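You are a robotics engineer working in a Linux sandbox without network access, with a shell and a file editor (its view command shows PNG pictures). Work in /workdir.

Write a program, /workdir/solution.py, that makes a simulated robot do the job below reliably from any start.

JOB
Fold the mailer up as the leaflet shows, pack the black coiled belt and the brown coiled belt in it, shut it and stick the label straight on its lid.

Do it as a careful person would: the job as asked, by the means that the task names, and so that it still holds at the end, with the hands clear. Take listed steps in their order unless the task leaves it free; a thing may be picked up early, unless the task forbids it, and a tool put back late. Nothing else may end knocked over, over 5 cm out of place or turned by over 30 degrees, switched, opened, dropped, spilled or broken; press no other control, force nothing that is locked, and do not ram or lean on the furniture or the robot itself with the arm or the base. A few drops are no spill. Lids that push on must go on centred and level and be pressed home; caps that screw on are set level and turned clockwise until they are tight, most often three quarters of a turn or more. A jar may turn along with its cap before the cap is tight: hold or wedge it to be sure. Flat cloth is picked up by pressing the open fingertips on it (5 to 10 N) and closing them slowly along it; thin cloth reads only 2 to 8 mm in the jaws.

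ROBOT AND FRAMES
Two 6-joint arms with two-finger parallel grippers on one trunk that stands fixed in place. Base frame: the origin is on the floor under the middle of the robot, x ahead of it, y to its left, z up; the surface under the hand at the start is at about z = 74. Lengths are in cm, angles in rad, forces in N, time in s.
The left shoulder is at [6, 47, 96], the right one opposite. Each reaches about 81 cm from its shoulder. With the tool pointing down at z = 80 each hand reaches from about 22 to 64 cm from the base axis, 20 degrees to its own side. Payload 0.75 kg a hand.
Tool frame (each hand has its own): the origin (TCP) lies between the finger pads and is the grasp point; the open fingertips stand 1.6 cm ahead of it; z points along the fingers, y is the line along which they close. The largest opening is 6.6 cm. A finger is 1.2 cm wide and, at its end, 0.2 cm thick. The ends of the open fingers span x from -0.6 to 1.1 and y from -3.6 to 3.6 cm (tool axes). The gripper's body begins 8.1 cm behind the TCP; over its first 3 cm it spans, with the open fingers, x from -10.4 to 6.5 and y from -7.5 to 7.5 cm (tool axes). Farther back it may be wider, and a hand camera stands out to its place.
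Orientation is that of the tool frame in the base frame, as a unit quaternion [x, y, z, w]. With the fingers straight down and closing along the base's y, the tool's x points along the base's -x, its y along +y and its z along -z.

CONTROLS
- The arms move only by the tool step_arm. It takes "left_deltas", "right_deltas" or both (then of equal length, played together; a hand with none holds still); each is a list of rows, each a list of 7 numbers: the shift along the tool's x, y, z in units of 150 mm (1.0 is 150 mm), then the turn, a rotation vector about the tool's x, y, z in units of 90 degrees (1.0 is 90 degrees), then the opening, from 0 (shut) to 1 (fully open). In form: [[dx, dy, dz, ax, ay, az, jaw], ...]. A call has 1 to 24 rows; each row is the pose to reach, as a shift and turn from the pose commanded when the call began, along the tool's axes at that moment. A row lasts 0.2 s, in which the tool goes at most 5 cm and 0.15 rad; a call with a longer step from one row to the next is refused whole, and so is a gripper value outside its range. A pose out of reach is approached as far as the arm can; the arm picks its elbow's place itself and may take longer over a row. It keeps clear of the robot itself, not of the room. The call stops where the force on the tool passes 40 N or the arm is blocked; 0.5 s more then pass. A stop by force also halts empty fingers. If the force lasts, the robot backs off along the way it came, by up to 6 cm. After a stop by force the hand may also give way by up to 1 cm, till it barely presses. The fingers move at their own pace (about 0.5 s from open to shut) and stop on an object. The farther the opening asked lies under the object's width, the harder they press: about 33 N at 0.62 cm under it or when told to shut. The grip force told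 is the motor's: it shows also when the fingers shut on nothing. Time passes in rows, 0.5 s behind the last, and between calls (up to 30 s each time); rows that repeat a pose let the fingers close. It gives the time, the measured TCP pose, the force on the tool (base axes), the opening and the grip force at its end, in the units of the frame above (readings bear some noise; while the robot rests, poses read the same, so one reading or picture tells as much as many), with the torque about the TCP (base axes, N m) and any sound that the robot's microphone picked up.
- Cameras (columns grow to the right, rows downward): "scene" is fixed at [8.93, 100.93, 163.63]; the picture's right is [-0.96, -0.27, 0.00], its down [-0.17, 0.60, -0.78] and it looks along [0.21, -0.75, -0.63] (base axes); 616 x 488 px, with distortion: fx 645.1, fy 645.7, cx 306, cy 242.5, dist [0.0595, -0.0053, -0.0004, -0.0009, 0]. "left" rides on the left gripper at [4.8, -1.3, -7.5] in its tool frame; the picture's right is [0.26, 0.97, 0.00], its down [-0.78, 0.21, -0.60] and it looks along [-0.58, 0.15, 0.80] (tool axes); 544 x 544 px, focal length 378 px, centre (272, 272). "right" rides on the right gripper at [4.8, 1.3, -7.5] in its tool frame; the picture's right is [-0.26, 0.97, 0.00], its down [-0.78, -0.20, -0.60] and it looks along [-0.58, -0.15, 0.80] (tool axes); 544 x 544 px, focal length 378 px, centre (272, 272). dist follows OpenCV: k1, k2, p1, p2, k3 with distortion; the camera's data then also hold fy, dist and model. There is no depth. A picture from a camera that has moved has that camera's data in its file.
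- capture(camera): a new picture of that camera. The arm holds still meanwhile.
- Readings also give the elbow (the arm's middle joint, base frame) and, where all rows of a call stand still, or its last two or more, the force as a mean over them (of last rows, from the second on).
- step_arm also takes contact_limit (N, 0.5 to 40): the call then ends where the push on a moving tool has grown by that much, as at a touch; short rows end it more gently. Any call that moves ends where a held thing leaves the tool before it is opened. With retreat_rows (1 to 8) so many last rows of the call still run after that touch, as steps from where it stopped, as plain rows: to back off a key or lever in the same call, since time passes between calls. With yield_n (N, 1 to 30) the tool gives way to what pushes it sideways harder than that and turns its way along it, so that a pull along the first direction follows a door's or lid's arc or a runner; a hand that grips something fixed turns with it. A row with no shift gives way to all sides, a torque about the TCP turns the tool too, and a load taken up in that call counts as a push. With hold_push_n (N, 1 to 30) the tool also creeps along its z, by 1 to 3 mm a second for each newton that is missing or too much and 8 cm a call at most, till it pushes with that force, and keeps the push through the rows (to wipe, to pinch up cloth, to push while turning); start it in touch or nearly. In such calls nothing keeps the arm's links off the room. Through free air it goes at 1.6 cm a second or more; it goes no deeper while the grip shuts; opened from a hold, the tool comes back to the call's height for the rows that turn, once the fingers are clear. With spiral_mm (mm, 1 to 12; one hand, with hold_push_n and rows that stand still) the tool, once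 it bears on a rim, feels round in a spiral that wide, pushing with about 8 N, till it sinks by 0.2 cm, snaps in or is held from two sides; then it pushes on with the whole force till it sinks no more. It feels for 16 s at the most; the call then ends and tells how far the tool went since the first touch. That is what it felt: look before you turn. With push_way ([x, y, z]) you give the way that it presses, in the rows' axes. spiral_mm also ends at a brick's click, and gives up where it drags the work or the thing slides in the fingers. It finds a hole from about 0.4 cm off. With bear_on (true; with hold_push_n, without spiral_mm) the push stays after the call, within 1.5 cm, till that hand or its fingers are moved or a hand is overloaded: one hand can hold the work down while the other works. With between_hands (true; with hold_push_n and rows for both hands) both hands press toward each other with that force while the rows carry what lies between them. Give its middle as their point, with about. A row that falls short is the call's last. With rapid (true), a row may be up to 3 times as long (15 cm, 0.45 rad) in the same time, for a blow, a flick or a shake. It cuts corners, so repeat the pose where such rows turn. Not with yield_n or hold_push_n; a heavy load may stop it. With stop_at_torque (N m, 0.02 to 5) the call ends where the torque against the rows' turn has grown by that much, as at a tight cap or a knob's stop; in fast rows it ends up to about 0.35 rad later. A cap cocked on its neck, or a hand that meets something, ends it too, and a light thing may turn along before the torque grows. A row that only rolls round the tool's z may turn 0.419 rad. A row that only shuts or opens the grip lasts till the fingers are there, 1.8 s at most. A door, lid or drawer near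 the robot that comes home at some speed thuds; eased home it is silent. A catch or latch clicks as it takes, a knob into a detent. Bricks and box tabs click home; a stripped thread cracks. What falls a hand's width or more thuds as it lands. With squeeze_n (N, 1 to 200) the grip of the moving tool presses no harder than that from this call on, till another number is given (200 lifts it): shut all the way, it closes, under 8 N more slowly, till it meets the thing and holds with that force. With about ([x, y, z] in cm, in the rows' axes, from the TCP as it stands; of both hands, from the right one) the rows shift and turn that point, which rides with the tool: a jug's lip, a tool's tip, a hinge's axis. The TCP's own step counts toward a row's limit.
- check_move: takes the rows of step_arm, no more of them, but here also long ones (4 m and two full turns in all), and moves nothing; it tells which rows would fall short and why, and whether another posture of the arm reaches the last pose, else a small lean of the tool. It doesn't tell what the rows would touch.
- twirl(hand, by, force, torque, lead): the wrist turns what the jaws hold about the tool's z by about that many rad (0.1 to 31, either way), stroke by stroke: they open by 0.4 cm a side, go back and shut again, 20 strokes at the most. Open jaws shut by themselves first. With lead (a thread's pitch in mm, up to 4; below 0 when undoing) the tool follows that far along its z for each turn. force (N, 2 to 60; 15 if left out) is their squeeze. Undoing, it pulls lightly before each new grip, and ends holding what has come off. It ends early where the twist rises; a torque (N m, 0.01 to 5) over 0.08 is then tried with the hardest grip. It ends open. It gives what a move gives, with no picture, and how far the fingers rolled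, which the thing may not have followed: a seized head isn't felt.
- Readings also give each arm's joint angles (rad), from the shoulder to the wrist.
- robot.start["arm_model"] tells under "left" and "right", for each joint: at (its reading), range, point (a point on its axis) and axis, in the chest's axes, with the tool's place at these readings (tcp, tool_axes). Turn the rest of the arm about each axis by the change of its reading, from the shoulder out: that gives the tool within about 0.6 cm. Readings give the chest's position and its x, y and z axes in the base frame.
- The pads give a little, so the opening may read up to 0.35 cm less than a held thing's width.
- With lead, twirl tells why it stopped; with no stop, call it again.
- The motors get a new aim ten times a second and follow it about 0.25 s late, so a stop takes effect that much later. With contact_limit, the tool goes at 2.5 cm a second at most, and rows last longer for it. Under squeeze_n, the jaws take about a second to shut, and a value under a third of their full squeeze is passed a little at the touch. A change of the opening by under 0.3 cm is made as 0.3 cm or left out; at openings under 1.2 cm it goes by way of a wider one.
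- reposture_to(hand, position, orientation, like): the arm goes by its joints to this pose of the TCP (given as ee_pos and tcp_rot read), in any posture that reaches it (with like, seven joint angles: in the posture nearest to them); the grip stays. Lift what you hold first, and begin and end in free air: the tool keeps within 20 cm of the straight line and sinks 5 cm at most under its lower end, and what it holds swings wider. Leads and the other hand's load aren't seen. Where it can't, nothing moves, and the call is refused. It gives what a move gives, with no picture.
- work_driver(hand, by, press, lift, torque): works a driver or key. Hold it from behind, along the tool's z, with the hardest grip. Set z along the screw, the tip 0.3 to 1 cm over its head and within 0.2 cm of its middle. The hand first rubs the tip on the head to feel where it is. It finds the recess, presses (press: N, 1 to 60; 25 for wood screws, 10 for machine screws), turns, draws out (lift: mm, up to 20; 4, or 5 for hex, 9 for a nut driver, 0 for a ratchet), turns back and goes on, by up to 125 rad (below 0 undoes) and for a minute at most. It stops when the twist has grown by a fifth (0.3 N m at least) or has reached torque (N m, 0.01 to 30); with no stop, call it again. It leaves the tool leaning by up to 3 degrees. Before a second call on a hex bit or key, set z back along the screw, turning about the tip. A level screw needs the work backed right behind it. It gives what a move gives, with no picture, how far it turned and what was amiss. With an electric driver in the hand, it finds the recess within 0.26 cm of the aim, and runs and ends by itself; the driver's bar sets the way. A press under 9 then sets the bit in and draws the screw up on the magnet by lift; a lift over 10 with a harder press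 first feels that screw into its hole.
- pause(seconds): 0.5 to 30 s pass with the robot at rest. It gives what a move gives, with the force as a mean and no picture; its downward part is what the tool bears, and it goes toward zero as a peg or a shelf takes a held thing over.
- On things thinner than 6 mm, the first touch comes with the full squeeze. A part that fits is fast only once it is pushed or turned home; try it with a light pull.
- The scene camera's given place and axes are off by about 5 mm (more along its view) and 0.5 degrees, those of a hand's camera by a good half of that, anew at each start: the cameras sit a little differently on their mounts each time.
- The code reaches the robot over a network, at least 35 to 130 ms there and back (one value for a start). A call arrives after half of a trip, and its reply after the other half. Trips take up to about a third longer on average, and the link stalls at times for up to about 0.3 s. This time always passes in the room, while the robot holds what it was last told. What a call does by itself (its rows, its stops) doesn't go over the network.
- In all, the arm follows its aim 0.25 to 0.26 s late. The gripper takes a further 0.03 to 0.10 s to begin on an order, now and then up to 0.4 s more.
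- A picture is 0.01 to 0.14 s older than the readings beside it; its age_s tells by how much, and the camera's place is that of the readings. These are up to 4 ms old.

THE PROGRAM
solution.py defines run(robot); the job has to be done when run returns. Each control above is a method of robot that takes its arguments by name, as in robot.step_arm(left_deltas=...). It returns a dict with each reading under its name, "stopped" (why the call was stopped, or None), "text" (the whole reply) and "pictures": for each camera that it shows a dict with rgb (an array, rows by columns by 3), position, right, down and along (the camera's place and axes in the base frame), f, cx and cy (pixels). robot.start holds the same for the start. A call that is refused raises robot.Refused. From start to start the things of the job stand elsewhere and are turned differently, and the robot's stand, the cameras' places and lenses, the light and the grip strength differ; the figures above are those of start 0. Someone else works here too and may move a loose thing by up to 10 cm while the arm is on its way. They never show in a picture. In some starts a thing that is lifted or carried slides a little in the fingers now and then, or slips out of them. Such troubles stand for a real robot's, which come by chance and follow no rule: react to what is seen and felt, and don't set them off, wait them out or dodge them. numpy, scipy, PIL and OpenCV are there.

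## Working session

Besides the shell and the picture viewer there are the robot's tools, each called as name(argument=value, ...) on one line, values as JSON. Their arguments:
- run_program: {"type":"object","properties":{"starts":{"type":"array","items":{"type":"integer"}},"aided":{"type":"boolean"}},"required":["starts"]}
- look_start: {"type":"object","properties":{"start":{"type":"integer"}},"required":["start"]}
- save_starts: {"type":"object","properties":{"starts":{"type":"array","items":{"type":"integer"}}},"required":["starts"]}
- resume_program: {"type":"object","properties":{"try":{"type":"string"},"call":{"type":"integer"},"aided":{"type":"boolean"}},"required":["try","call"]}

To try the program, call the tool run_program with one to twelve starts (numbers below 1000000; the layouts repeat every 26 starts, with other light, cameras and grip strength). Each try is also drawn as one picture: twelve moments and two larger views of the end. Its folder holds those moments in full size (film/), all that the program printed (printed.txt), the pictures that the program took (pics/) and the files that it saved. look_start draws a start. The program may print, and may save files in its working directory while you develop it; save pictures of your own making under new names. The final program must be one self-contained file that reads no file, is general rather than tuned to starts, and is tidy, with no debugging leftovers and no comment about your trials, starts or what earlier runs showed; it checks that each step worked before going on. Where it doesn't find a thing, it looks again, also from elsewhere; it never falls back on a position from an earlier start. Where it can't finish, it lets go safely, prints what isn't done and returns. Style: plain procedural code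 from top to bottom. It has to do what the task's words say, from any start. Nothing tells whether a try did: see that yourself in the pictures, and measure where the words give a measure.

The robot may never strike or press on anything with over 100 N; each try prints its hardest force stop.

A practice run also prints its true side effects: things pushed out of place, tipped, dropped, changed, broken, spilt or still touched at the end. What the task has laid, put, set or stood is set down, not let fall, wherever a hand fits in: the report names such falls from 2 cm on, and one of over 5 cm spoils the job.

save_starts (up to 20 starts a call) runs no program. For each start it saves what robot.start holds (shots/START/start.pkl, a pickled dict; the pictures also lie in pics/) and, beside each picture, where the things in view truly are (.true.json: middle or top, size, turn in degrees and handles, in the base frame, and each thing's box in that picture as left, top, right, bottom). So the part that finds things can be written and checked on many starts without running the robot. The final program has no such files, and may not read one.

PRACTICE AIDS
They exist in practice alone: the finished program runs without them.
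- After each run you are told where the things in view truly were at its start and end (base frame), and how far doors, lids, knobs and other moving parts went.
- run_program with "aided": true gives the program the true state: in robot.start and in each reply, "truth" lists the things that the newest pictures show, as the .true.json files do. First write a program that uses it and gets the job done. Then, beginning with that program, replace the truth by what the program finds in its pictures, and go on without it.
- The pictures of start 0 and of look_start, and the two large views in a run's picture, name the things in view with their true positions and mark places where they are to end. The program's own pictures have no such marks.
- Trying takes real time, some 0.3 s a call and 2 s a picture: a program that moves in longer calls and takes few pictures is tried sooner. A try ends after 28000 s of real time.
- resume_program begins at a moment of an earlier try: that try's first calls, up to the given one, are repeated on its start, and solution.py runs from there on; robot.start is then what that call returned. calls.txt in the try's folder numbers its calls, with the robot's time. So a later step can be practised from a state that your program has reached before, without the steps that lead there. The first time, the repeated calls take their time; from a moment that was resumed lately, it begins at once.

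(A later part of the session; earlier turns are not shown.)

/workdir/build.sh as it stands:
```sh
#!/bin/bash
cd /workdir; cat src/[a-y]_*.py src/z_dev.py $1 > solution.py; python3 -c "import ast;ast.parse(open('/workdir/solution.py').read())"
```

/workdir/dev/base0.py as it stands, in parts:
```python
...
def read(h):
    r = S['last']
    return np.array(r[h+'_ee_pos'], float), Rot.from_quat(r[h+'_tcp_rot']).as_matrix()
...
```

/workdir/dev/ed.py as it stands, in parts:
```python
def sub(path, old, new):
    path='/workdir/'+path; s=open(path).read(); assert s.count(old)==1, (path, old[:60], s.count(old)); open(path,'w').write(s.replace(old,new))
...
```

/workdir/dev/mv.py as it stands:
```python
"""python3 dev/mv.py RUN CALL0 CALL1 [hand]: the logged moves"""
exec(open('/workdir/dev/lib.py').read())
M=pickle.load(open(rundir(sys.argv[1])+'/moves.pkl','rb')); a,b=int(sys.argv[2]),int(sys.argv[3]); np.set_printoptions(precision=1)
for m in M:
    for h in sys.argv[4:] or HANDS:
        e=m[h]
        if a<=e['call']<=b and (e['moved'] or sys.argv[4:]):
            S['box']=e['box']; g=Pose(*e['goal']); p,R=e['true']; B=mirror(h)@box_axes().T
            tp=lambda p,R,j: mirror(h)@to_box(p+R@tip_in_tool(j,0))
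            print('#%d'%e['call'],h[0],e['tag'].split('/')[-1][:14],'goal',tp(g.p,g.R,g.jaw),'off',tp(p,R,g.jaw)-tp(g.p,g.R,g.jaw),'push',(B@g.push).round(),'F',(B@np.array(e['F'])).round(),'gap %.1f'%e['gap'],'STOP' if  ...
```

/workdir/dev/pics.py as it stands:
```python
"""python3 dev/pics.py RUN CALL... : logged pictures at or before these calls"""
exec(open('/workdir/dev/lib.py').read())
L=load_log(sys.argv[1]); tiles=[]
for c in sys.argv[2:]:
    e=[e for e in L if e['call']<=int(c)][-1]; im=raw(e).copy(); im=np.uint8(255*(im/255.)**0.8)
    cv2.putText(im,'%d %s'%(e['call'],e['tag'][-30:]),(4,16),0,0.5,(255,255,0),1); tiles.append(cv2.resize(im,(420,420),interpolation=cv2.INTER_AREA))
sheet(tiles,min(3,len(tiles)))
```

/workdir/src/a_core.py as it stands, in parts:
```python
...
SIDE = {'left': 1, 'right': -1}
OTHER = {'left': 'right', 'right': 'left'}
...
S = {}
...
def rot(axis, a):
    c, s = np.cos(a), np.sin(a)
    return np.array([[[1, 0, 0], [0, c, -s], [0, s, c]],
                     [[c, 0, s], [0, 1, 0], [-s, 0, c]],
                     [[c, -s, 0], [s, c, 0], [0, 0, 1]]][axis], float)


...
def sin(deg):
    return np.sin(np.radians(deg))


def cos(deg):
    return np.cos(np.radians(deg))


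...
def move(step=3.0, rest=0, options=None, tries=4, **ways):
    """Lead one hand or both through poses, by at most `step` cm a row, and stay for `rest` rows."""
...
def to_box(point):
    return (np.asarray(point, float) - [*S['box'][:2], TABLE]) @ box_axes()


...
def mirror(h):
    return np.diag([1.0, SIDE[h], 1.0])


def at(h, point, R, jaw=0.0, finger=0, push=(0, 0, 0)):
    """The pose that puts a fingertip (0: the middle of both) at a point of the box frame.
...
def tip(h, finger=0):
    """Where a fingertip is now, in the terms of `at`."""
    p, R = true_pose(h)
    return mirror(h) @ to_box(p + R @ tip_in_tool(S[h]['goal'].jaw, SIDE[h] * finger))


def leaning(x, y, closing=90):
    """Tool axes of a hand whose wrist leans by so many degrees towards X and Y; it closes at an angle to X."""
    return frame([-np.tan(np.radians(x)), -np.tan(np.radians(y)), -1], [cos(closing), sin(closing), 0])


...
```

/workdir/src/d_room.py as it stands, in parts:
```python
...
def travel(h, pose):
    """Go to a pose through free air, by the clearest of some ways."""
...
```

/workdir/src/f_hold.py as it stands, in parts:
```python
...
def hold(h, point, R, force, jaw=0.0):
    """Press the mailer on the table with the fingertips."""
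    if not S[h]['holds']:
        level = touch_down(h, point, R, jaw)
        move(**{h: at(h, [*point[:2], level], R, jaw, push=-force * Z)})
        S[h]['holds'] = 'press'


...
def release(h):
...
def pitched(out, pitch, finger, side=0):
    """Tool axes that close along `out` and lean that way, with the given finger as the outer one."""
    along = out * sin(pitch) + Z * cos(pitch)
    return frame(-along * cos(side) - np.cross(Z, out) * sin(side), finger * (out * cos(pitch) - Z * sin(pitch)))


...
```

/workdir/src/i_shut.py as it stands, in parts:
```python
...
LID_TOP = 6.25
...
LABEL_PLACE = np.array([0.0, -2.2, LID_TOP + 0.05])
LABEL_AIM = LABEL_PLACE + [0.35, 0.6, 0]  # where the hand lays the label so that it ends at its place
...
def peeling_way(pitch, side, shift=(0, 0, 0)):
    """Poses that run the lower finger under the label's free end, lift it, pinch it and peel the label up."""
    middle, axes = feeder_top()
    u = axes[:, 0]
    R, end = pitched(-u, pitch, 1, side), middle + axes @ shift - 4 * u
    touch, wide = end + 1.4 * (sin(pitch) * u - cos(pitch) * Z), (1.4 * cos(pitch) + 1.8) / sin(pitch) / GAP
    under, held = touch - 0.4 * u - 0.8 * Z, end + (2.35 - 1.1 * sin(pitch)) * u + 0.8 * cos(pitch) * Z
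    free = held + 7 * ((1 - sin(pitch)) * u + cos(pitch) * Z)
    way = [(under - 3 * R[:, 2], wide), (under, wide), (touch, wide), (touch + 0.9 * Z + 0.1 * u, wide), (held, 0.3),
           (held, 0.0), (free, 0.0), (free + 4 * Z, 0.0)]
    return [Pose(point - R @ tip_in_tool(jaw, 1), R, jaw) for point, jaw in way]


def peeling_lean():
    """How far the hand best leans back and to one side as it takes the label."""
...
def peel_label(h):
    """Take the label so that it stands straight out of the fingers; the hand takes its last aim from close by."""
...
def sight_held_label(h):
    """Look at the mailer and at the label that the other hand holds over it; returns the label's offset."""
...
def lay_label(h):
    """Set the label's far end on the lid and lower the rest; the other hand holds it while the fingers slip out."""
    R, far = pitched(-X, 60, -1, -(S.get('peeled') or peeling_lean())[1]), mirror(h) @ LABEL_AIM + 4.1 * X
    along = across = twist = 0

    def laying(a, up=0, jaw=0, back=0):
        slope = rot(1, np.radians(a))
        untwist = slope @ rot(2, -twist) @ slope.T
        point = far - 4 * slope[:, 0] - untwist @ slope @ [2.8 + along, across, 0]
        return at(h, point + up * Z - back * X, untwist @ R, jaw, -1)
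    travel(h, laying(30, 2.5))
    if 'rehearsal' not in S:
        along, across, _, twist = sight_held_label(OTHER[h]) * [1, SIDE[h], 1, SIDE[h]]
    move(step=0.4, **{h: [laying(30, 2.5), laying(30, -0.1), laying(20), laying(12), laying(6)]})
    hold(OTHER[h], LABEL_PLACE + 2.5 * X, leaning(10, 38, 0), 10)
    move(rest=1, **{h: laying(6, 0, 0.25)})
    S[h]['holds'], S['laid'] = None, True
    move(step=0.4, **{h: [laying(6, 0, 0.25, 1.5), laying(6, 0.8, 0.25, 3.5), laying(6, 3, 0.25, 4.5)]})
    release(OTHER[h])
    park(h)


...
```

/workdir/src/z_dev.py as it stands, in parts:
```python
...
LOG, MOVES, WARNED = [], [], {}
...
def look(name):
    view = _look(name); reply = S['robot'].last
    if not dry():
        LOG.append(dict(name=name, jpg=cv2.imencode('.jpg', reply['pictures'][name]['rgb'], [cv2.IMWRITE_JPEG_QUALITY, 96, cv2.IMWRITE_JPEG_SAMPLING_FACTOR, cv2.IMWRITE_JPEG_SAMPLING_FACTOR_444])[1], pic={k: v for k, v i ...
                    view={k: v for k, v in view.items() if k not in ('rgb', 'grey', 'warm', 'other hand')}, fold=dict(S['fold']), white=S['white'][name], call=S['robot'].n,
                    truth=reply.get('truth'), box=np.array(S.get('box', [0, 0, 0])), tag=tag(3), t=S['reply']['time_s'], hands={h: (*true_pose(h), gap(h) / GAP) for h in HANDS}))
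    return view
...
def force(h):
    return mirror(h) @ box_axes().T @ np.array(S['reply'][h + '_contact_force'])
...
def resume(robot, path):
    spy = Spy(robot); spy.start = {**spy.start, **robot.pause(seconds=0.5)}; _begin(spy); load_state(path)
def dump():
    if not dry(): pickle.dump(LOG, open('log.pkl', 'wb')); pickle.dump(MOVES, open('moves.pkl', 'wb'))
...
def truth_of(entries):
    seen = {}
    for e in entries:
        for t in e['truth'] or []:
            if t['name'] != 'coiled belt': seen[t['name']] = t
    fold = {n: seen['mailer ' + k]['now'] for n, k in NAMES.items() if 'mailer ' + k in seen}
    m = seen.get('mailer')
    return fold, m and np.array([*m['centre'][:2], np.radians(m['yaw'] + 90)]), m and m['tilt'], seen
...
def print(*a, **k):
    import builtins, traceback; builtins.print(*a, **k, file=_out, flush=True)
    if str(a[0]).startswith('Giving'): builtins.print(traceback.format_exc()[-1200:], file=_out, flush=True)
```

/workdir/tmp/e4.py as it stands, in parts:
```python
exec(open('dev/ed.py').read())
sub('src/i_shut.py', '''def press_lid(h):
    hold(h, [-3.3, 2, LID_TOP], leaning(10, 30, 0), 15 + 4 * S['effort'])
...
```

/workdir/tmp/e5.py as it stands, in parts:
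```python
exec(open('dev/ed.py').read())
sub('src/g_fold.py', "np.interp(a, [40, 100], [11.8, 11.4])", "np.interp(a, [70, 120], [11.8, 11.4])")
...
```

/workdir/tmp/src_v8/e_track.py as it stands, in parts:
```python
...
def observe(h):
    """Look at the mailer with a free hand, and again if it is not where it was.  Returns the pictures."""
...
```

View /workdir/tmp/s.png

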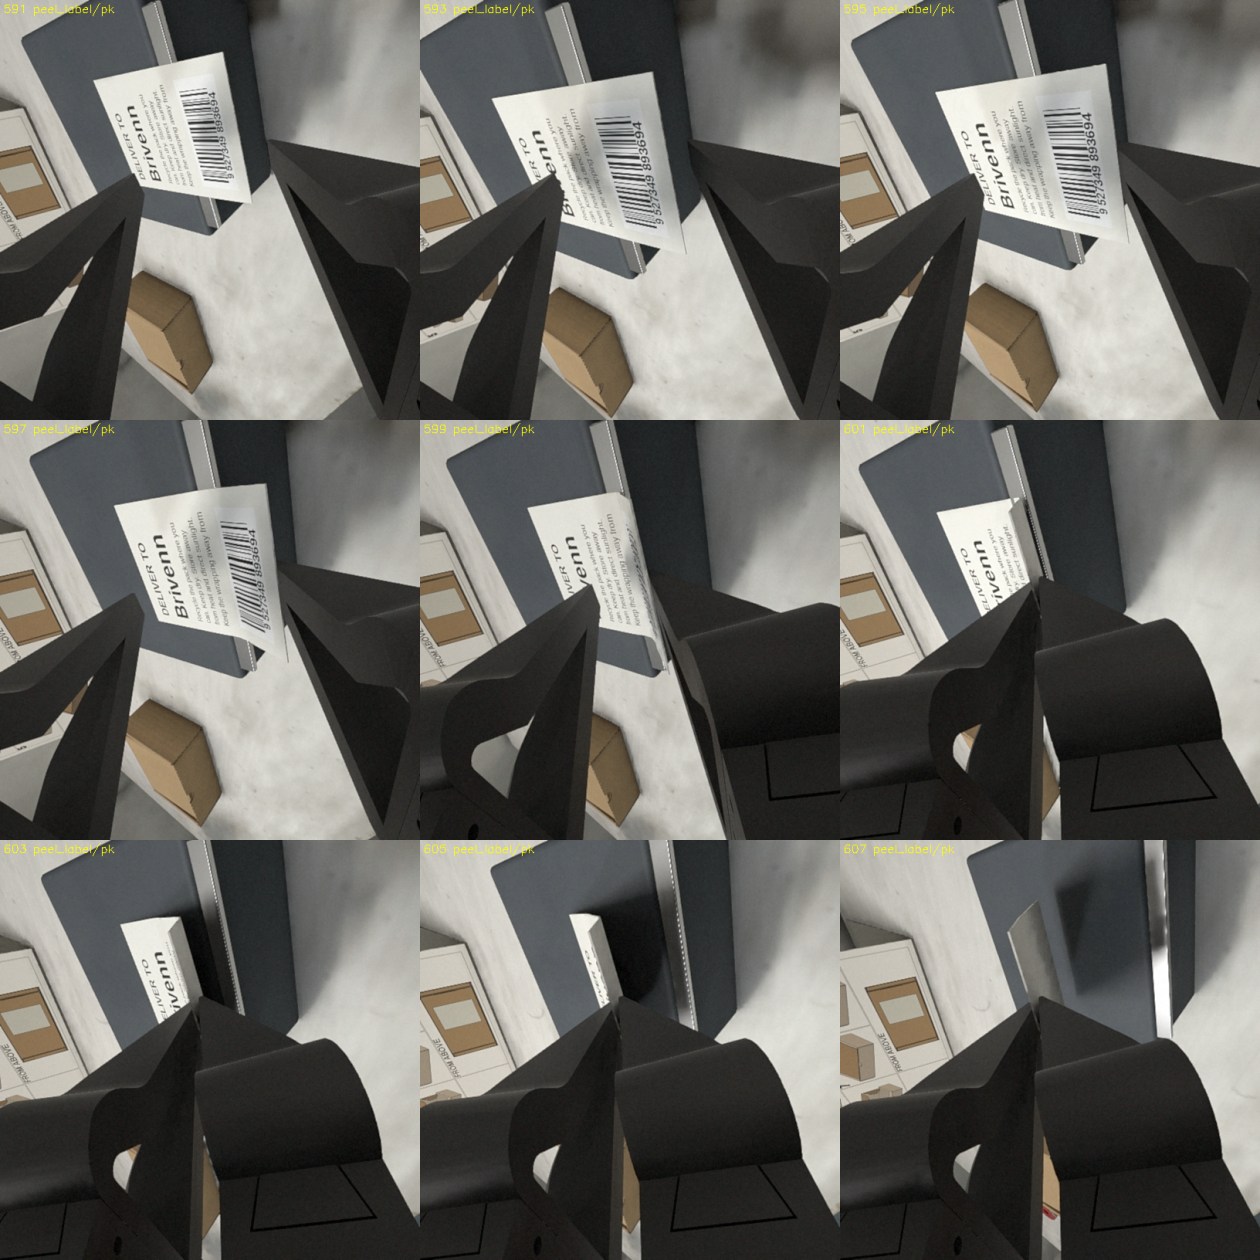

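```bash
cd /workdir && cat > tmp/job.py <<'EOF'
def run(robot):
    try:
        resume(robot, '/workdir/runs/105_start1017/s585.pkl')
        peel_label('right')
        lay_label('right')
        observe('left')
    except Trouble as e: print('TROUBLE', e)
    finally: dump(); import builtins; builtins.print(open('out.txt').read())
EOF
./build.sh tmp/job.py
```

```text
(no output)
```

resume_program(try="105_start1017", call=585, aided=true)

```text
start 1017: the program ran to its end; ended at 1723 s after 46 calls; force stops 1, the hardest at 85 N; side effects: none; picture: runs/107_start1017/film.png
truly, at the start (base frame, cm): mailer middle [34.5, -0.2, 74.1], turned -122.0 degrees; coiled belt middle [57.8, 29.9, 74.9], turned -177.0 degrees; mailer inside top [34.8, -0.4, 74.3], turned -122.0 degrees; coiled belt middle [34.8, 22.9, 74.9], turned 113.0 degrees; label middle [34.4, -30.5, 81.5], turned -71.0 degrees; mailer right back ear middle [35.6, -13.5, 74.1], turned to 0.0 degrees (shut 90.0, open 0.0); mailer right outer wall middle [28.3, -10.2, 74.1], turned to -0.0 degrees (shut 90.0, open 0.0); mailer right wall top middle [26.5, -13.0, 74.1], turned to -0.0 degrees (shut 90.0, open 0.0); mailer back wall middle [41.4, -4.5, 74.1], turned to -0.0 degrees (shut 90.0, open 0.0); mailer right inner wall middle [24.8, -15.7, 74.1], turned to -0.0 degrees (shut 90.0, open 0.0); mailer right lid wing middle [42.9, -17.0, 74.1], turned to 0.0 degrees (shut 90.0, open 0.0); mailer right front ear middle [22.1, -5.1, 74.1], turned to -0.0 degrees (shut 90.0, open 0.0); label feeder middle [38.5, -29.1, 77.7], turned -71.0 degrees; mailer lid middle [48.1, -8.6, 74.1], turned to -0.0 degrees (shut 90.0, open 0.0); mailer front wall middle [27.6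, 4.1, 74.1], turned to 0.0 degrees (shut 90.0, open 0.0); mailer left back ear middle [46.9, 4.8, 74.1], turned to 0.0 degrees (shut 90.0, open 0.0)
truly, at the end (base frame, cm): mailer middle [62.5, 6.8, 79.3], turned -92.0 degrees; mailer inside top [62.7, 6.8, 78.9], turned -92.0 degrees; label middle [38.5, 9.6, 74.0], turned -135.0 degrees; label feeder middle [38.5, -29.1, 77.7], turned -71.0 degrees; coiled belt middle [43.4, 35.8, 74.9], turned -130.0 degrees; mailer left outer wall middle [65.8, 15.6, 79.3], turned to 89.5 degrees (shut 90.0, open 0.0)
truly, parts that move: mailer right back ear turns from 90 (shut) to 0 (open) degrees: 0 at the start, 0 to 0 on the way, 0 at the end; mailer right outer wall turns from 90 (shut) to 0 (open) degrees: -0 at the start, -0 to 89.6 on the way, 89.5 at the end; mailer right wall top turns from 90 (shut) to 0 (open) degrees: -0 at the start, -0 to 94.9 on the way, 94.2 at the end; mailer back wall turns from 90 (shut) to 0 (open) degrees: -0 at the start, -0 to 91.3 on the way, 90 at the end; mailer right inner wall turns from 90 (shut) to 0 (open) degrees: -0 at the start, -0 to 85.1 on the way, 85.1 at the end; mailer right lid wing turns from 90 (shut) to 0 (open) degrees: 0 at the start, 0 to 98.5 on the way, 98.2 at the end; mailer right front ear turns from 90 (shut) to 0 (open) degrees: -0 at the start, -0 to -0 on the way, -0 at the end; mailer lid turns from 90 (shut) to 0 (open) degrees: -0 at the start, -0 to 91.5 on the way, 85.7 at the end
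    sight_label/fit_label label [ 0.15 -0.03  0.    1.58] 0.89
    peel_label lean (36, -5)
    peel_label/fit_label label [0.12 0.08 0.03 0.  ] 0.94
lay_label/sight_held_label t=1632 #597 | tuck=64  ERR:tuck=64/88 ERR:lw=88/98
    label [ 0.39 -1.01 11.1 ] 1 35 [82.9, 87.3]
    sight_held_label/fit_label label [-0.65  0.47  0.19 -1.43] 0.81
  ** lay_label t=1654 stopped in row 7 (left hand) : the force on the tool passed its limit at 85 N (the readings are from 
  ** anchor anchor/reposture_to
  ** anchor anchor/reposture_to
 t=1687 #618 |   AGREE -0.23 BOXERR [-19.9   1.9  15.9] ERR:tuck=64/93 tilt 90
    label [-3.73  1.88  0.  ] -59 0 [74.0, 74.1]
 t=1699 #622 |   AGREE -0.08 BOXERR [-19.9   1.9  15.9] tilt 90
    label [-3.73  1.88  0.  ] -59 0 [74.0, 74.1]
 t=1711 #626 |   AGREE -0.09 BOXERR [-19.9   1.9  15.9] tilt 90
    label [-3.73  1.88  0.  ] -59 0 [74.0, 74.1]
 t=1723 #630 |   AGREE -0.09 BOXERR [-19.9   1.9  15.9] tilt 90
    label [-3.73  1.88  0.  ] -59 0 [74.0, 74.1]
TROUBLE the mailer is not seen clearly
```

```bash
cd /workdir && python3 dev/mv.py 107_start1017 598 608; echo; python3 dev/mv.py 106_start1017 615 626; ls runs/107_start1017/film; cat runs/107_start1017/calls.txt | tail -50 | head -30; grep -h "stopped in row" runs/107_start1017/printed.txt | cut -c1-300
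```

```text
#598 r lay_label goal [-1.7  2.1  6.9] off [-0.1  0.2 -0.3] push [0. 0. 0.] F [-2.  3.  2.] gap 0.0 
#599 l travel goal [ 2.8 -1.5 11. ] off [-0.1  0.2  0.1] push [0. 0. 0.] F [ 4. -5. -2.] gap 0.8 
#600 l travel goal [ 2.5 -2.2  9.6] off [-0.1  0.1  0. ] push [0. 0. 0.] F [ 1. -1.  2.] gap 0.0 
#601 l touch_down goal [ 2.5 -2.2  7.8] off [0.  0.1 0. ] push [0. 0. 0.] F [ 2. -1.  3.] gap 0.0 
#602 l touch_down goal [ 2.5 -2.2  6.3] off [-0.1  0.1  0.2] push [0. 0. 0.] F [2. 1. 5.] gap 0.0 
#603 l hold goal [ 2.5 -2.2  6.5] off [-0.1  0.1 -0. ] push [  0.   0. -10.] F [ 6. -7. 12.] gap 0.0 
#604 r lay_label goal [-1.2  2.1  7.7] off [-0.   0.3 -0.4] push [0. 0. 0.] F [ 2. -1. -5.] gap 1.6 
#605 r lay_label goal [-2.1  5.3  5.8] off [0. 0. 0.] push [0. 0. 0.] F [-3. -3. -3.] gap 1.6 STOP
#606 l lay_label goal [ 2.5 -2.2  6.5] off [-0.1 -2.6  4.9] push [ 0.  0. -8.] F [-4.  4.  2.] gap 0.0 
#607 r lay_label goal [-5.7  2.1 10.7] off [-1.4 -2.5  1.2] push [0. 0. 0.] F [ 4. -7. -4.] gap 1.6 
#608 l lift_off goal [ 2.5 -2.2  9.5] off [ 0.6 -2.5  5.8] push [0. 0. 0.] F [ 0. -1. -4.] gap 0.0 

#615 r lay_label goal [-1.5  1.9  6.9] off [-0.2  0.1 -0.2] push [0. 0. 0.] F [-1.  1.  2.] gap 0.0 
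#616 l travel goal [ 3.7  2.3 15.9] off [-0.1  0.1 -0.1] push [0. 0. 0.] F [ 6. -6. -2.] gap 0.7 
#617 l travel goal [ 2.5 -2.2  9.6] off [-0.5  0.  -0.2] push [0. 0. 0.] F [-4.  5.  1.] gap 0.0 
#618 l touch_down goal [ 2.5 -2.2  7.8] off [-0.3 -0.  -0. ] push [0. 0. 0.] F [ 2. -1.  1.] gap 0.0 
#619 l touch_down goal [ 2.5 -2.2  6.4] off [-0.4 -0.   0.1] push [0. 0. 0.] F [ 0. -1.  4.] gap 0.0 
#620 l hold goal [ 2.5 -2.2  6.5] off [-0.4 -0.  -0. ] push [  0.   0. -10.] F [-0. -2. 12.] gap 0.0 
#621 r lay_label goal [-1.1  1.9  7.6] off [-0.  -0.1 -0.2] push [0. 0. 0.] F [ 1. -2. -4.] gap 1.6 
#622 r lay_label goal [-5.6  1.9 10.6] off [-0.2  0.1 -0.4] push [0. 0. 0.] F [ 4. -8. -4.] gap 1.6 
#623 l lift_off goal [ 2.5 -2.2  9.5] off [-0.2 -0.  -0.2] push [0. 0. 0.] F [-1.  1. -3.] gap 0.0 
#624 r travel goal [-25.5  39.5  25.3] off [-0.1 -0.2  0. ] push [0. 0. 0.] F [ 4. -2.  1.] gap 6.6 
#625 r travel goal [-25.5  39.5  25.3] off [-0.1 -0.2  0. ] push [0. 0. 0.] F [ 4. -1.  0.] gap 6.6 
#626 l travel goal [-4.8  4.9 19.5] off [-0.1  0.1 -0. ] push [0. 0. 0.] F [ 2. -7.  0.] gap 5.1 
00_1602s.png
01_1602s.png
02_1602s.png
03_1687s.png
04_1687s.png
05_1687s.png
06_1687s.png
07_1687s.png
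08_1687s.png
09_1723s.png
10_1723s.png
11_1723s.png
582 1594.3 s capture
583 1599.8 s step_arm
584 1601.9 s step_arm
585 1602.0 s capture
586 1603.1 s pause
587 1608.0 s step_arm
588 1608.2 s capture
589 1613.8 s step_arm
590 1614.0 s capture
591 1617.8 s step_arm
592 1621.1 s step_arm
593 1622.5 s step_arm
594 1625.6 s step_arm
595 1628.6 s step_arm
596 1628.7 s capture
597 1631.7 s step_arm
598 1631.8 s capture
599 1639.8 s step_arm
600 1645.9 s step_arm
601 1647.3 s step_arm
602 1648.2 s step_arm
603 1649.6 s step_arm
604 1650.9 s step_arm
605 1651.9 s step_arm
606 1653.8 s step_arm
607 1655.0 s step_arm
608 1659.7 s step_arm
609 1661.1 s step_arm
610 1662.0 s reposture_to
611 1667.5 s step_arm
  ** lay_label t=1654 stopped in row 7 (left hand) : the force on the tool passed its limit at 85 N (the readings are from 
```

View /workdir/runs/107_start1017/film.png

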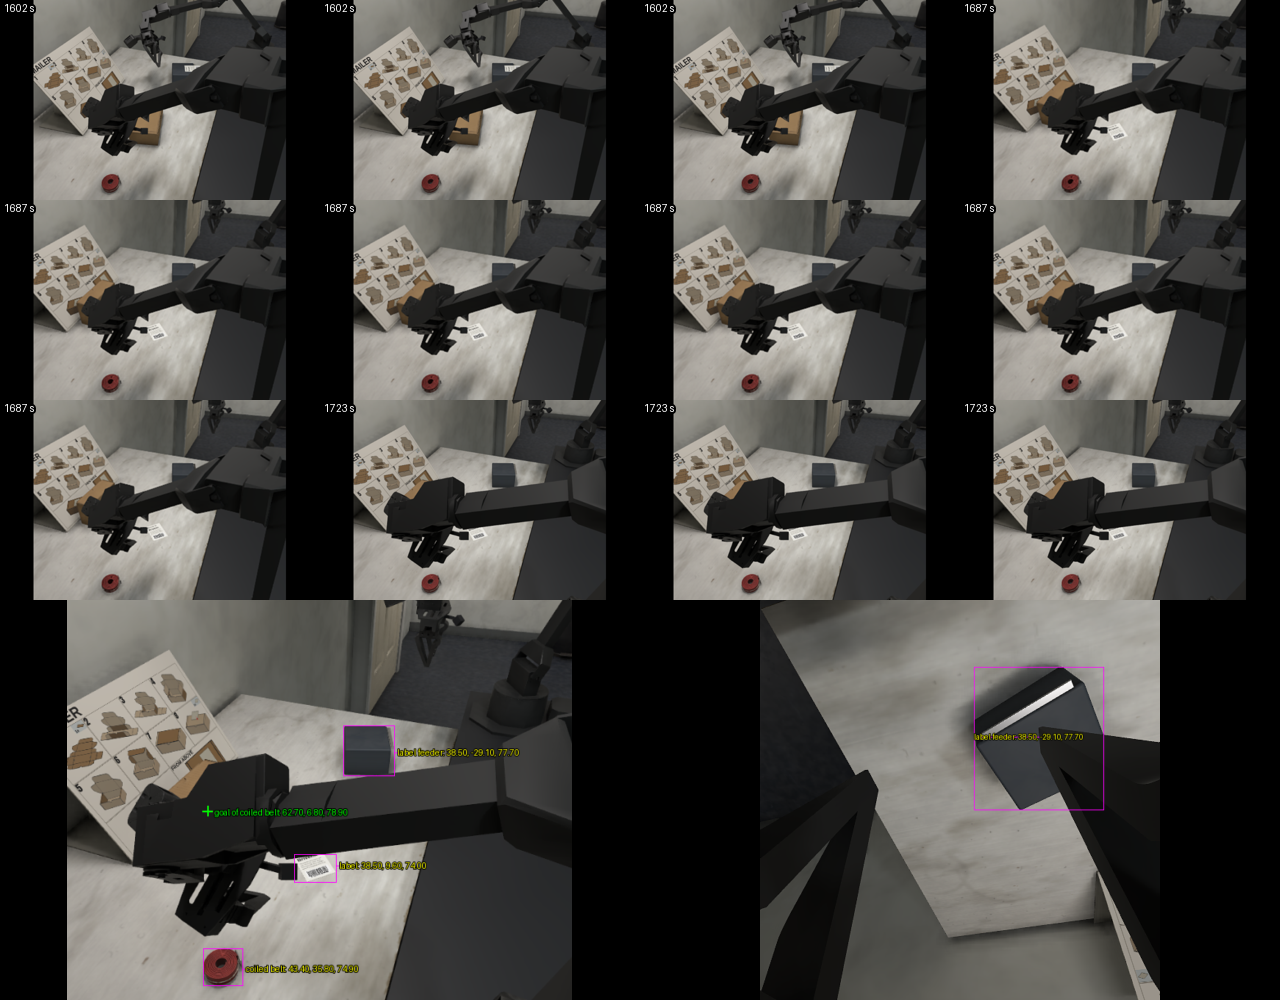

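```bash
cd /workdir && cat > tmp/head.py <<'EOF'
def pk(what, cams=('left',)):
    for c in cams: look(c)
    seen = truth_of(LOG[-len(cams):])[3]
    t = seen.get('label'); m = seen.get('mailer lid')
    print('  pk', what, '#%d' % S['robot'].n, 'label', t and (to_box(np.array(t['centre']) + [*S['gauge'][:2], 0]), t['tilt'], t['foot_top_z']), 'lid', m and (m['centre'], m.get('now')), 'tip', tip('right', -1), 'F', force('right'), force('left'))
def run(robot):
    try:
        resume(robot, '/workdir/runs/105_start1017/s585.pkl')
        peel_label('right')
        lay_label('right')
        pk('end', ('left',))
    except Trouble as e: print('TROUBLE', e)
    finally: dump(); import builtins; builtins.print(open('out.txt').read())
EOF
cat > tmp/v1.py <<'EOF'
def lay_label(h):
    R, far = pitched(-X, 60, -1, -(S.get('peeled') or peeling_lean())[1]), mirror(h) @ LABEL_AIM + 4.1 * X
    along = across = twist = 0

    def laying(a, up=0, jaw=0, back=0):
        slope = rot(1, np.radians(a))
        untwist = slope @ rot(2, -twist) @ slope.T
        point = far - 4 * slope[:, 0] - untwist @ slope @ [2.8 + along, across, 0]
        return at(h, point + up * Z - back * X, untwist @ R, jaw, -1)
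    travel(h, laying(30, 2.5))
    along, across, _, twist = sight_held_label(OTHER[h]) * [1, SIDE[h], 1, SIDE[h]]
    move(step=0.4, **{h: [laying(30, 2.5), laying(30, -0.1), laying(20), laying(12), laying(6)]})
    hold(OTHER[h], LABEL_PLACE + 2.5 * X, leaning(10, 38, 0), 10)
    pk('held')
    move(rest=1, **{h: laying(6, 0, 0.25)})
    pk('open')
    S[h]['holds'], S['laid'] = None, True
    for back in np.arange(0.5, 3.6, 0.5):
        move(step=0.4, **{h: laying(6, np.interp(back, [1.5, 3.5], [0, 0.8]), 0.25, back)})
        pk('back %.1f' % back)
    move(step=0.4, **{h: laying(6, 3, 0.25, 4.5)})
    release(OTHER[h])
EOF
./build.sh "tmp/head.py tmp/v1.py"
```

```text
(no output)
```

resume_program(try="105_start1017", call=585, aided=true)

```text
start 1017: the program ran to its end; ended at 1665 s after 40 calls; force stops 1, the hardest at 89 N; side effects: pk label is still touched; picture: runs/108_start1017/film.png
truly, at the start (base frame, cm): mailer middle [34.5, -0.2, 74.1], turned -122.0 degrees; coiled belt middle [57.8, 29.9, 74.9], turned -177.0 degrees; mailer inside top [34.8, -0.4, 74.3], turned -122.0 degrees; coiled belt middle [34.8, 22.9, 74.9], turned 113.0 degrees; label middle [34.4, -30.5, 81.5], turned -71.0 degrees; mailer right back ear middle [35.6, -13.5, 74.1], turned to 0.0 degrees (shut 90.0, open 0.0); mailer right outer wall middle [28.3, -10.2, 74.1], turned to -0.0 degrees (shut 90.0, open 0.0); mailer right wall top middle [26.5, -13.0, 74.1], turned to -0.0 degrees (shut 90.0, open 0.0); mailer back wall middle [41.4, -4.5, 74.1], turned to -0.0 degrees (shut 90.0, open 0.0); mailer right inner wall middle [24.8, -15.7, 74.1], turned to -0.0 degrees (shut 90.0, open 0.0); mailer right lid wing middle [42.9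, -17.0, 74.1], turned to 0.0 degrees (shut 90.0, open 0.0); mailer right front ear middle [22.1, -5.1, 74.1], turned to -0.0 degrees (shut 90.0, open 0.0); label feeder middle [38.5, -29.1, 77.7], turned -71.0 degrees; mailer lid middle [48.1, -8.6, 74.1], turned to -0.0 degrees (shut 90.0, open 0.0); mailer front wall middle [27.6, 4.1, 74.1], turned to 0.0 degrees (shut 90.0, open 0.0); mailer left back ear middle [46.9, 4.8, 74.1], turned to 0.0 degrees (shut 90.0, open 0.0)
truly, at the end (base frame, cm): mailer middle [56.8, 1.4, 80.6], turned -103.0 degrees; mailer inside top [56.4, 1.5, 80.4], turned -103.0 degrees; label middle [46.4, 4.0, 86.4], turned -85.0 degrees; mailer back wall middle [52.1, 2.5, 77.1], turned to 90.5 degrees (shut 90.0, open 0.0); mailer left inner wall middle [59.0, 9.3, 77.6], turned to 86.4 degrees (shut 90.0, open 0.0); mailer left outer wall middle [59.1, 10.0, 77.6], turned to 89.5 degrees (shut 90.0, open 0.0); mailer lid middle [57.4, 1.3, 74.1], turned to 83.1 degrees (shut 90.0, open 0.0); mailer right outer wall middle [55.1, -7.3, 77.6], turned to 89.5 degrees (shut 90.0, open 0.0); mailer leaflet middle [76.2, 1.3, 87.3], turned -86.0 degrees; coiled belt middle [43.4, 35.8, 74.9], turned -130.0 degrees; label feeder middle [38.6, -29.1, 77.7], turned -71.0 degrees
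truly, parts that move: mailer right back ear turns from 90 (shut) to 0 (open) degrees: 0 at the start, 0 to 0 on the way, 0 at the end; mailer right outer wall turns from 90 (shut) to 0 (open) degrees: -0 at the start, -0 to 89.6 on the way, 89.5 at the end; mailer right wall top turns from 90 (shut) to 0 (open) degrees: -0 at the start, -0 to 94.9 on the way, 94.1 at the end; mailer back wall turns from 90 (shut) to 0 (open) degrees: -0 at the start, -0 to 91.3 on the way, 90.5 at the end; mailer right inner wall turns from 90 (shut) to 0 (open) degrees: -0 at the start, -0 to 85.2 on the way, 85.2 at the end; mailer right lid wing turns from 90 (shut) to 0 (open) degrees: 0 at the start, 0 to 98.5 on the way, 98.5 at the end; mailer right front ear turns from 90 (shut) to 0 (open) degrees: -0 at the start, -0 to -0 on the way, -0 at the end; mailer lid turns from 90 (shut) to 0 (open) degrees: -0 at the start, -0 to 91.5 on the way, 83.1 at the end
    sight_label/fit_label label [0.15 0.03 0.   1.43] 0.89
    peel_label lean (36, -5)
    peel_label/fit_label label [ 0.26  0.06 -0.06  0.  ] 0.96
lay_label/sight_held_label t=1632 #597 | tuck=64  ERR:tuck=64/88 ERR:lw=88/98
    label [ 0.53 -1.35 10.9 ] 0 35 [82.7, 87.1]
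    sight_held_label/fit_label label [-0.4   0.15  0.17 -1.79] 0.81
  pk held #604 label (array([ 0.19, -2.3 ,  6.7 ]), 1, [80.0, 81.4]) lid ([42.6, 8.7, 79.8], 91.3) tip [-2.09  2.03  6.57] F [-0.95  1.31  0.9 ] [ 4.99 -6.41 11.4 ]
  pk open #606 label (array([ 0.29, -2.32,  6.8 ]), 2, [79.9, 81.7]) lid ([42.6, 8.7, 79.8], 91.4) tip [-2.02  2.    6.64] F [ 0.17  0.15 -3.6 ] [ 3.47 -4.27 13.1 ]
  pk back 0.5 #608 label (array([ 0.09, -2.27,  6.6 ]), 2, [79.9, 81.2]) lid ([42.6, 8.7, 79.8], 91.4) tip [-2.52  1.96  6.59] F [ 5.05 -8.22 -4.4 ] [ 3.95 -4.8  11.9 ]
  pk back 1.0 #610 label (array([-0.  , -2.25,  6.4 ]), 2, [79.9, 81.0]) lid ([42.6, 8.7, 79.8], 91.4) tip [-3.07  1.9   6.56] F [ 4.22 -9.46 -4.2 ] [ 4.05 -5.24 12.9 ]
  pk back 1.5 #612 label (array([-0.  , -2.25,  6.4 ]), 2, [79.9, 80.8]) lid ([42.6, 8.7, 79.8], 91.4) tip [-3.44  1.89  6.6 ] F [ 3.79 -8.12 -4.4 ] [ 3.49 -5.82 12.9 ]
  ** lay_label t=1656 stopped in row 2 (left hand) : the force on the tool passed its limit at 89 N (the readings are from 
  pk back 2.0 #615 label (array([ 2.52, -4.94,  8.6 ]), 84, [78.3, 86.9]) lid ([57.4, 1.3, 74.1], 83.1) tip [-3.72  2.03  6.84] F [-2.69  3.76  1.7 ] [ 0.36 -0.19  1.4 ]
  pk back 2.5 #617 label (array([ 2.42, -4.92,  8.5 ]), 84, [78.2, 86.8]) lid ([57.4, 1.3, 74.1], 83.1) tip [-4.21  1.92  6.76] F [ 4.44 -7.86 -4.9 ] [ 0.95 -0.75  1.5 ]
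  pk back 3.0 #619 label (array([ 2.42, -4.92,  8.5 ]), 84, [78.2, 86.8]) lid ([57.4, 1.3, 74.1], 83.1) tip [-4.68  1.81  7.09] F [ 4.32 -7.37 -5.8 ] [-0.17  0.15  1.4 ]
  pk back 3.5 #621 label (array([ 2.42, -4.92,  8.4 ]), 84, [78.1, 86.7]) lid ([57.4, 1.3, 74.1], 83.1) tip [-5.32  1.95  7.18] F [ 3.91 -7.78 -4.3 ] [0.24 0.56 2.  ]
  pk end #624 label (array([ 2.69, -5.5 , 12.4 ]), 85, [82.1, 90.7]) lid ([57.4, 1.3, 74.1], 83.1) tip [-6.23  1.88  9.31] F [ 4.39 -6.84 -3.4 ] [-0.12 -0.07 -3.5 ]
```

```bash
cd /workdir && python3 dev/pics.py 108_start1017 604 606 608 610 612 615; sed -n 1,30p dev/lib.py
```

```text
"""shared helpers for offline work"""
import pickle,sys,glob,json,numpy as np,cv2,os,time
for _f in sorted(glob.glob('/workdir/src/[a-y]_*.py'))+['/workdir/src/z_dev.py']: exec(compile(open(_f).read(),_f,'exec'),globals())
def rundir(r):
    r=str(r); return r if os.path.isdir(r) else sorted(glob.glob('/workdir/runs/'+r+('' if '_' in r else '_*')))[0]
def load_log(r): return pickle.load(open(rundir(r)+'/log.pkl','rb'))
def raw(e): return cv2.imdecode(e['jpg'],1)
def logged_view(e):
    S.setdefault('white',{})[e['name']]=e['white']
    v=view_of(e['name'],{**e['pic'],'rgb':raw(e)}); v.update(e['view']); return v
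def layout_truth(k):
    out=[]
    for f in glob.glob(f'/workdir/shots/{k%26}/pics/*.true.json'):
        for t in json.load(open(f))['things']:
            if not any(o['name']==t['name'] and o.get('centre')==t.get('centre') for o in out): out.append(t)
    return out
def sheet(tiles,cols,path='/workdir/tmp/s.png'):
    tiles=[np.clip(t,0,255).astype(np.uint8) for t in tiles]; tiles=[np.dstack([t]*3) if t.ndim==2 else t for t in tiles]
    H=max(t.shape[0] for t in tiles); W=max(t.shape[1] for t in tiles)
    tiles=[np.pad(t,((0,H-t.shape[0]),(0,W-t.shape[1]),(0,0))) for t in tiles]
    while len(tiles)%cols: tiles.append(0*tiles[0])
    cv2.imwrite(path,np.vstack([np.hstack(tiles[i:i+cols]) for i in range(0,len(tiles),cols)])[...,::-1])

class FakeRobot:
    n=0; start={}
    class Refused(Exception): pass
def offline(path):
    S.update(robot=FakeRobot(),reply={'left_finger_gap':0.8,'right_finger_gap':0.8}); load_state(path)
```

View /workdir/tmp/s.png

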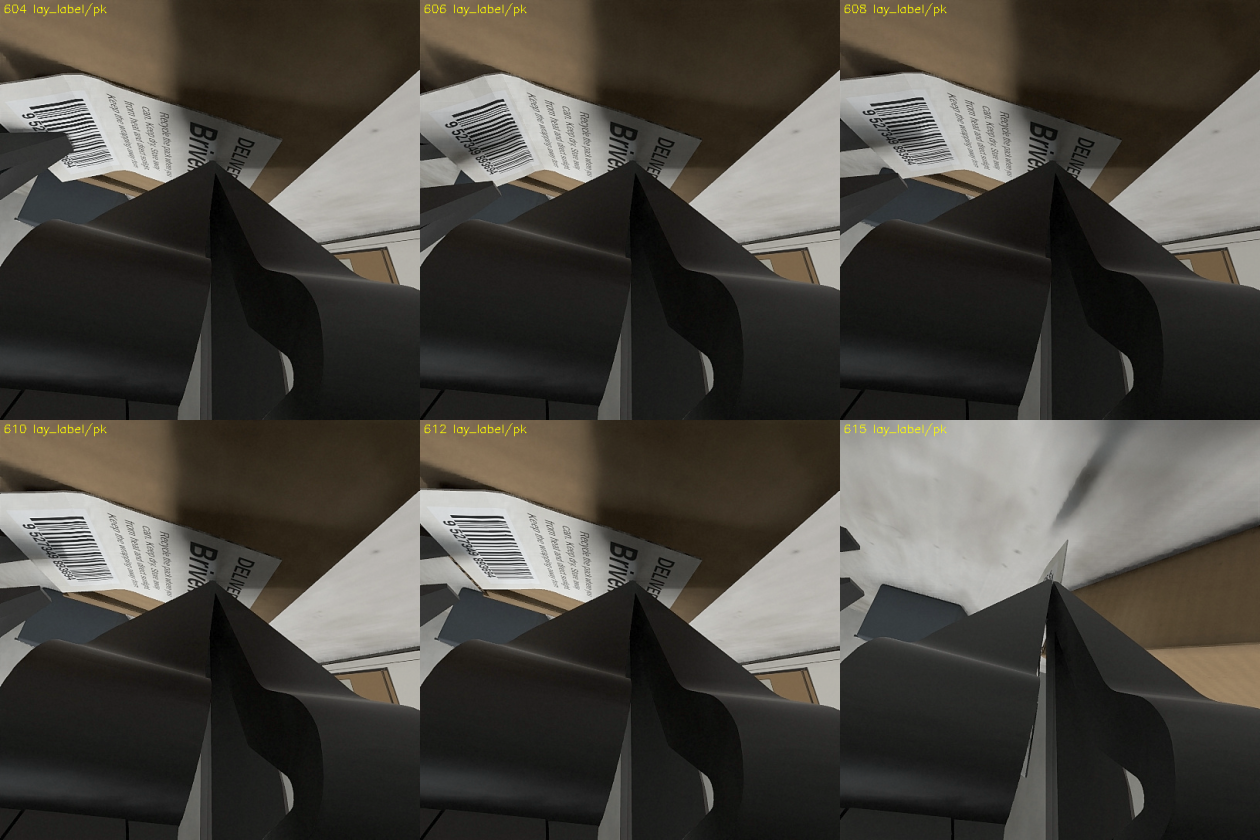

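```bash
cd /workdir && cat > tmp/lay.py <<'EOF'
def lay_label(h):
    R, far = pitched(-X, 60, -1, -(S.get('peeled') or peeling_lean())[1]), mirror(h) @ LABEL_AIM + 4.1 * X
    along = across = twist = 0

    def laying(a, up=0, jaw=0, back=0):
        slope = rot(1, np.radians(a))
        untwist = slope @ rot(2, -twist) @ slope.T
        point = far - 4 * slope[:, 0] - untwist @ slope @ [2.8 + along, across, 0]
        return at(h, point + up * Z - back * X, untwist @ R, jaw, -1)
    travel(h, laying(30, 2.5))
    along, across, _, twist = sight_held_label(OTHER[h]) * [1, SIDE[h], 1, SIDE[h]]
    move(step=0.4, **{h: [laying(30, 2.5), laying(30, -0.1), laying(20), laying(12), laying(6)]})
    variant(h, laying)
def slip(h, laying):
    move(rest=1, **{h: laying(6, 0, 0.25)})
    pk('open')
    S[h]['holds'], S['laid'] = None, True
    move(step=0.4, **{h: [laying(6, 0, 0.25, 1.5), laying(6, 0.8, 0.25, 3.5), laying(6, 3, 0.25, 4.5)]})
    pk('out')
EOF
cat > tmp/v3.py <<'EOF'
def variant(h, laying):
    hold(OTHER[h], LABEL_PLACE + 2.5 * X, leaning(10, 38, 0), 10)
    release(OTHER[h])
    hold(OTHER[h], [2.5, 3.5, LID_TOP], leaning(10, 38, 0), 10)
    slip(h, laying)
    release(OTHER[h])
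EOF
./build.sh "tmp/head.py tmp/lay.py tmp/v3.py"
```

```text
(no output)
```

resume_program(try="105_start1017", call=585, aided=true)

```text
start 1017: the program ran to its end; ended at 1667 s after 30 calls; force stops 0; side effects: none; picture: runs/109_start1017/film.png
truly, at the start (base frame, cm): mailer middle [34.5, -0.2, 74.1], turned -122.0 degrees; coiled belt middle [57.8, 29.9, 74.9], turned -177.0 degrees; mailer inside top [34.8, -0.4, 74.3], turned -122.0 degrees; coiled belt middle [34.8, 22.9, 74.9], turned 113.0 degrees; label middle [34.4, -30.5, 81.5], turned -71.0 degrees; mailer right back ear middle [35.6, -13.5, 74.1], turned to 0.0 degrees (shut 90.0, open 0.0); mailer right outer wall middle [28.3, -10.2, 74.1], turned to -0.0 degrees (shut 90.0, open 0.0); mailer right wall top middle [26.5, -13.0, 74.1], turned to -0.0 degrees (shut 90.0, open 0.0); mailer back wall middle [41.4, -4.5, 74.1], turned to -0.0 degrees (shut 90.0, open 0.0); mailer right inner wall middle [24.8, -15.7, 74.1], turned to -0.0 degrees (shut 90.0, open 0.0); mailer right lid wing middle [42.9, -17.0, 74.1], turned to 0.0 degrees (shut 90.0, open 0.0); mailer right front ear middle [22.1, -5.1, 74.1], turned to -0.0 degrees (shut 90.0, open 0.0); label feeder middle [38.5, -29.1, 77.7], turned -71.0 degrees; mailer lid middle [48.1, -8.6, 74.1], turned to -0.0 degrees (shut 90.0, open 0.0); mailer front wall middle [27.6, 4.1, 74.1], turned to 0.0 degrees (shut 90.0, open 0.0); mailer left back ear middle [46.9, 4.8, 74.1], turned to 0.0 degrees (shut 90.0, open 0.0)
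truly, at the end (base frame, cm): mailer middle [42.5, 8.8, 74.1], turned -76.0 degrees; label middle [43.1, 6.4, 80.0], turned -75.0 degrees; mailer left wall top middle [40.4, 17.0, 80.0], turned to 93.4 degrees (shut 90.0, open 0.0); mailer lid middle [42.5, 8.8, 79.8], turned to 91.5 degrees (shut 90.0, open 0.0); mailer left lid wing middle [40.8, 16.0, 77.7], turned to 98.0 degrees (shut 90.0, open 0.0); mailer front wall middle [37.5, 7.5, 77.1], turned to 89.3 degrees (shut 90.0, open 0.0); mailer tuck flap middle [37.7, 7.6, 77.0], turned to 88.0 degrees (shut 90.0, open 0.0); mailer left inner wall middle [40.5, 16.7, 77.1], turned to 85.8 degrees (shut 90.0, open 0.0); mailer back wall middle [47.4, 10.0, 77.1], turned to 91.1 degrees (shut 90.0, open 0.0); mailer left outer wall middle [40.3, 17.4, 77.1], turned to 89.5 degrees (shut 90.0, open 0.0); mailer right wall top middle [44.6, 0.5, 80.0], turned to 94.8 degrees (shut 90.0, open 0.0); mailer right lid wing middle [44.4, 1.7, 77.7], turned to 98.5 degrees (shut 90.0, open 0.0); mailer right inner wall middle [44.5, 0.9, 77.1], turned to 84.5 degrees (shut 90.0, open 0.0); mailer right outer wall middle [44.7, 0.2, 77.1], turned to 89.6 degrees (shut 90.0, open 0.0); coiled belt middle [43.4, 35.8, 74.9], turned -130.0 degrees; mailer leaflet middle [75.4, 1.4, 87.3], turned -85.0 degrees
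truly, parts that move: mailer right back ear turns from 90 (shut) to 0 (open) degrees: 0 at the start, 0 to 0 on the way, 0 at the end; mailer right outer wall turns from 90 (shut) to 0 (open) degrees: -0 at the start, -0 to 89.6 on the way, 89.6 at the end; mailer right wall top turns from 90 (shut) to 0 (open) degrees: -0 at the start, -0 to 94.9 on the way, 94.8 at the end; mailer back wall turns from 90 (shut) to 0 (open) degrees: -0 at the start, -0 to 91.2 on the way, 91.1 at the end; mailer right inner wall turns from 90 (shut) to 0 (open) degrees: -0 at the start, -0 to 84.5 on the way, 84.5 at the end; mailer right lid wing turns from 90 (shut) to 0 (open) degrees: 0 at the start, 0 to 98.5 on the way, 98.5 at the end; mailer right front ear turns from 90 (shut) to 0 (open) degrees: -0 at the start, -0 to -0 on the way, -0 at the end; mailer lid turns from 90 (shut) to 0 (open) degrees: -0 at the start, -0 to 91.5 on the way, 91.5 at the end
    sight_label/fit_label label [0.15 0.   0.   1.43] 0.89
    peel_label lean (36, -5)
    peel_label/fit_label label [0.22 0.05 0.02 0.  ] 0.93
lay_label/sight_held_label t=1632 #597 | tuck=64  ERR:tuck=64/88 ERR:lw=88/98
    label [ 0.59 -1.05 10.9 ] 2 35 [82.6, 87.1]
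    sight_held_label/fit_label label [-0.35  0.42  0.2   0.  ] 0.82
  pk open #610 label (array([ 0.08, -2.27,  6.8 ]), 12, [80.0, 81.5]) lid ([42.5, 8.8, 79.8], 91.5) tip [-2.07  1.99  6.67] F [ 0.56  0.24 -3.9 ] [ 0.29 -0.07 14.7 ]
  pk out #612 label (array([-0.04, -2.34,  6.  ]), 3, [79.8, 80.2]) lid ([42.5, 8.8, 79.8], 91.5) tip [-6.59  2.11  9.57] F [ 4.31 -6.96 -4.1 ] [ 1.26  0.51 14.6 ]
  pk end #614 label (array([-0.04, -2.34,  6.  ]), 3, [79.8, 80.2]) lid ([42.5, 8.8, 79.8], 91.5) tip [-6.68  2.14  9.62] F [ 3.54 -7.16 -4.2 ] [-0.7  0.9 -3.7]
```

```bash
cd /workdir && cp -r src tmp/src_v9 && python3 - <<'EOF'
exec(open('dev/ed.py').read())
sub('src/i_shut.py', '''    under, held = touch - 0.4 * u - 0.8 * Z, end + (2.35 - 1.1 * sin(pitch)) * u + 0.8 * cos(pitch) * Z
''', '''    under, held = touch - 0.4 * u - 0.8 * Z, end + 1.5 * u + 0.85 * cos(pitch) * Z
''')
sub('src/i_shut.py', '''    """Set the label's far end on the lid and lower the rest; the other hand holds it while the fingers slip out."""''',
 '''    """Lower the label on the lid; the other hand sticks its far end down and holds the mailer as the fingers leave."""''')
sub('src/i_shut.py', '''    hold(OTHER[h], LABEL_PLACE + 2.5 * X, leaning(10, 38, 0), 10)
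    move(rest=1''', '''    hold(OTHER[h], LABEL_PLACE + 2.5 * X, leaning(10, 38, 0), 10)
    release(OTHER[h])
    hold(OTHER[h], [2.5, 3.5, LID_TOP], leaning(10, 38, 0), 10)
    move(rest=1''')
EOF
cat > tmp/job.py <<'EOF'
def run(robot):
    try:
        resume(robot, '/workdir/runs/105_start1017/s585.pkl')
        peel_label('right')
        lay_label('right')
        look('left'); print(truth_of(LOG[-1:])[3].get('label'))
    except Trouble as e: print('TROUBLE', e)
    finally: dump(); import builtins; builtins.print(open('out.txt').read())
EOF
./build.sh tmp/job.py
```

```text
(no output)
```

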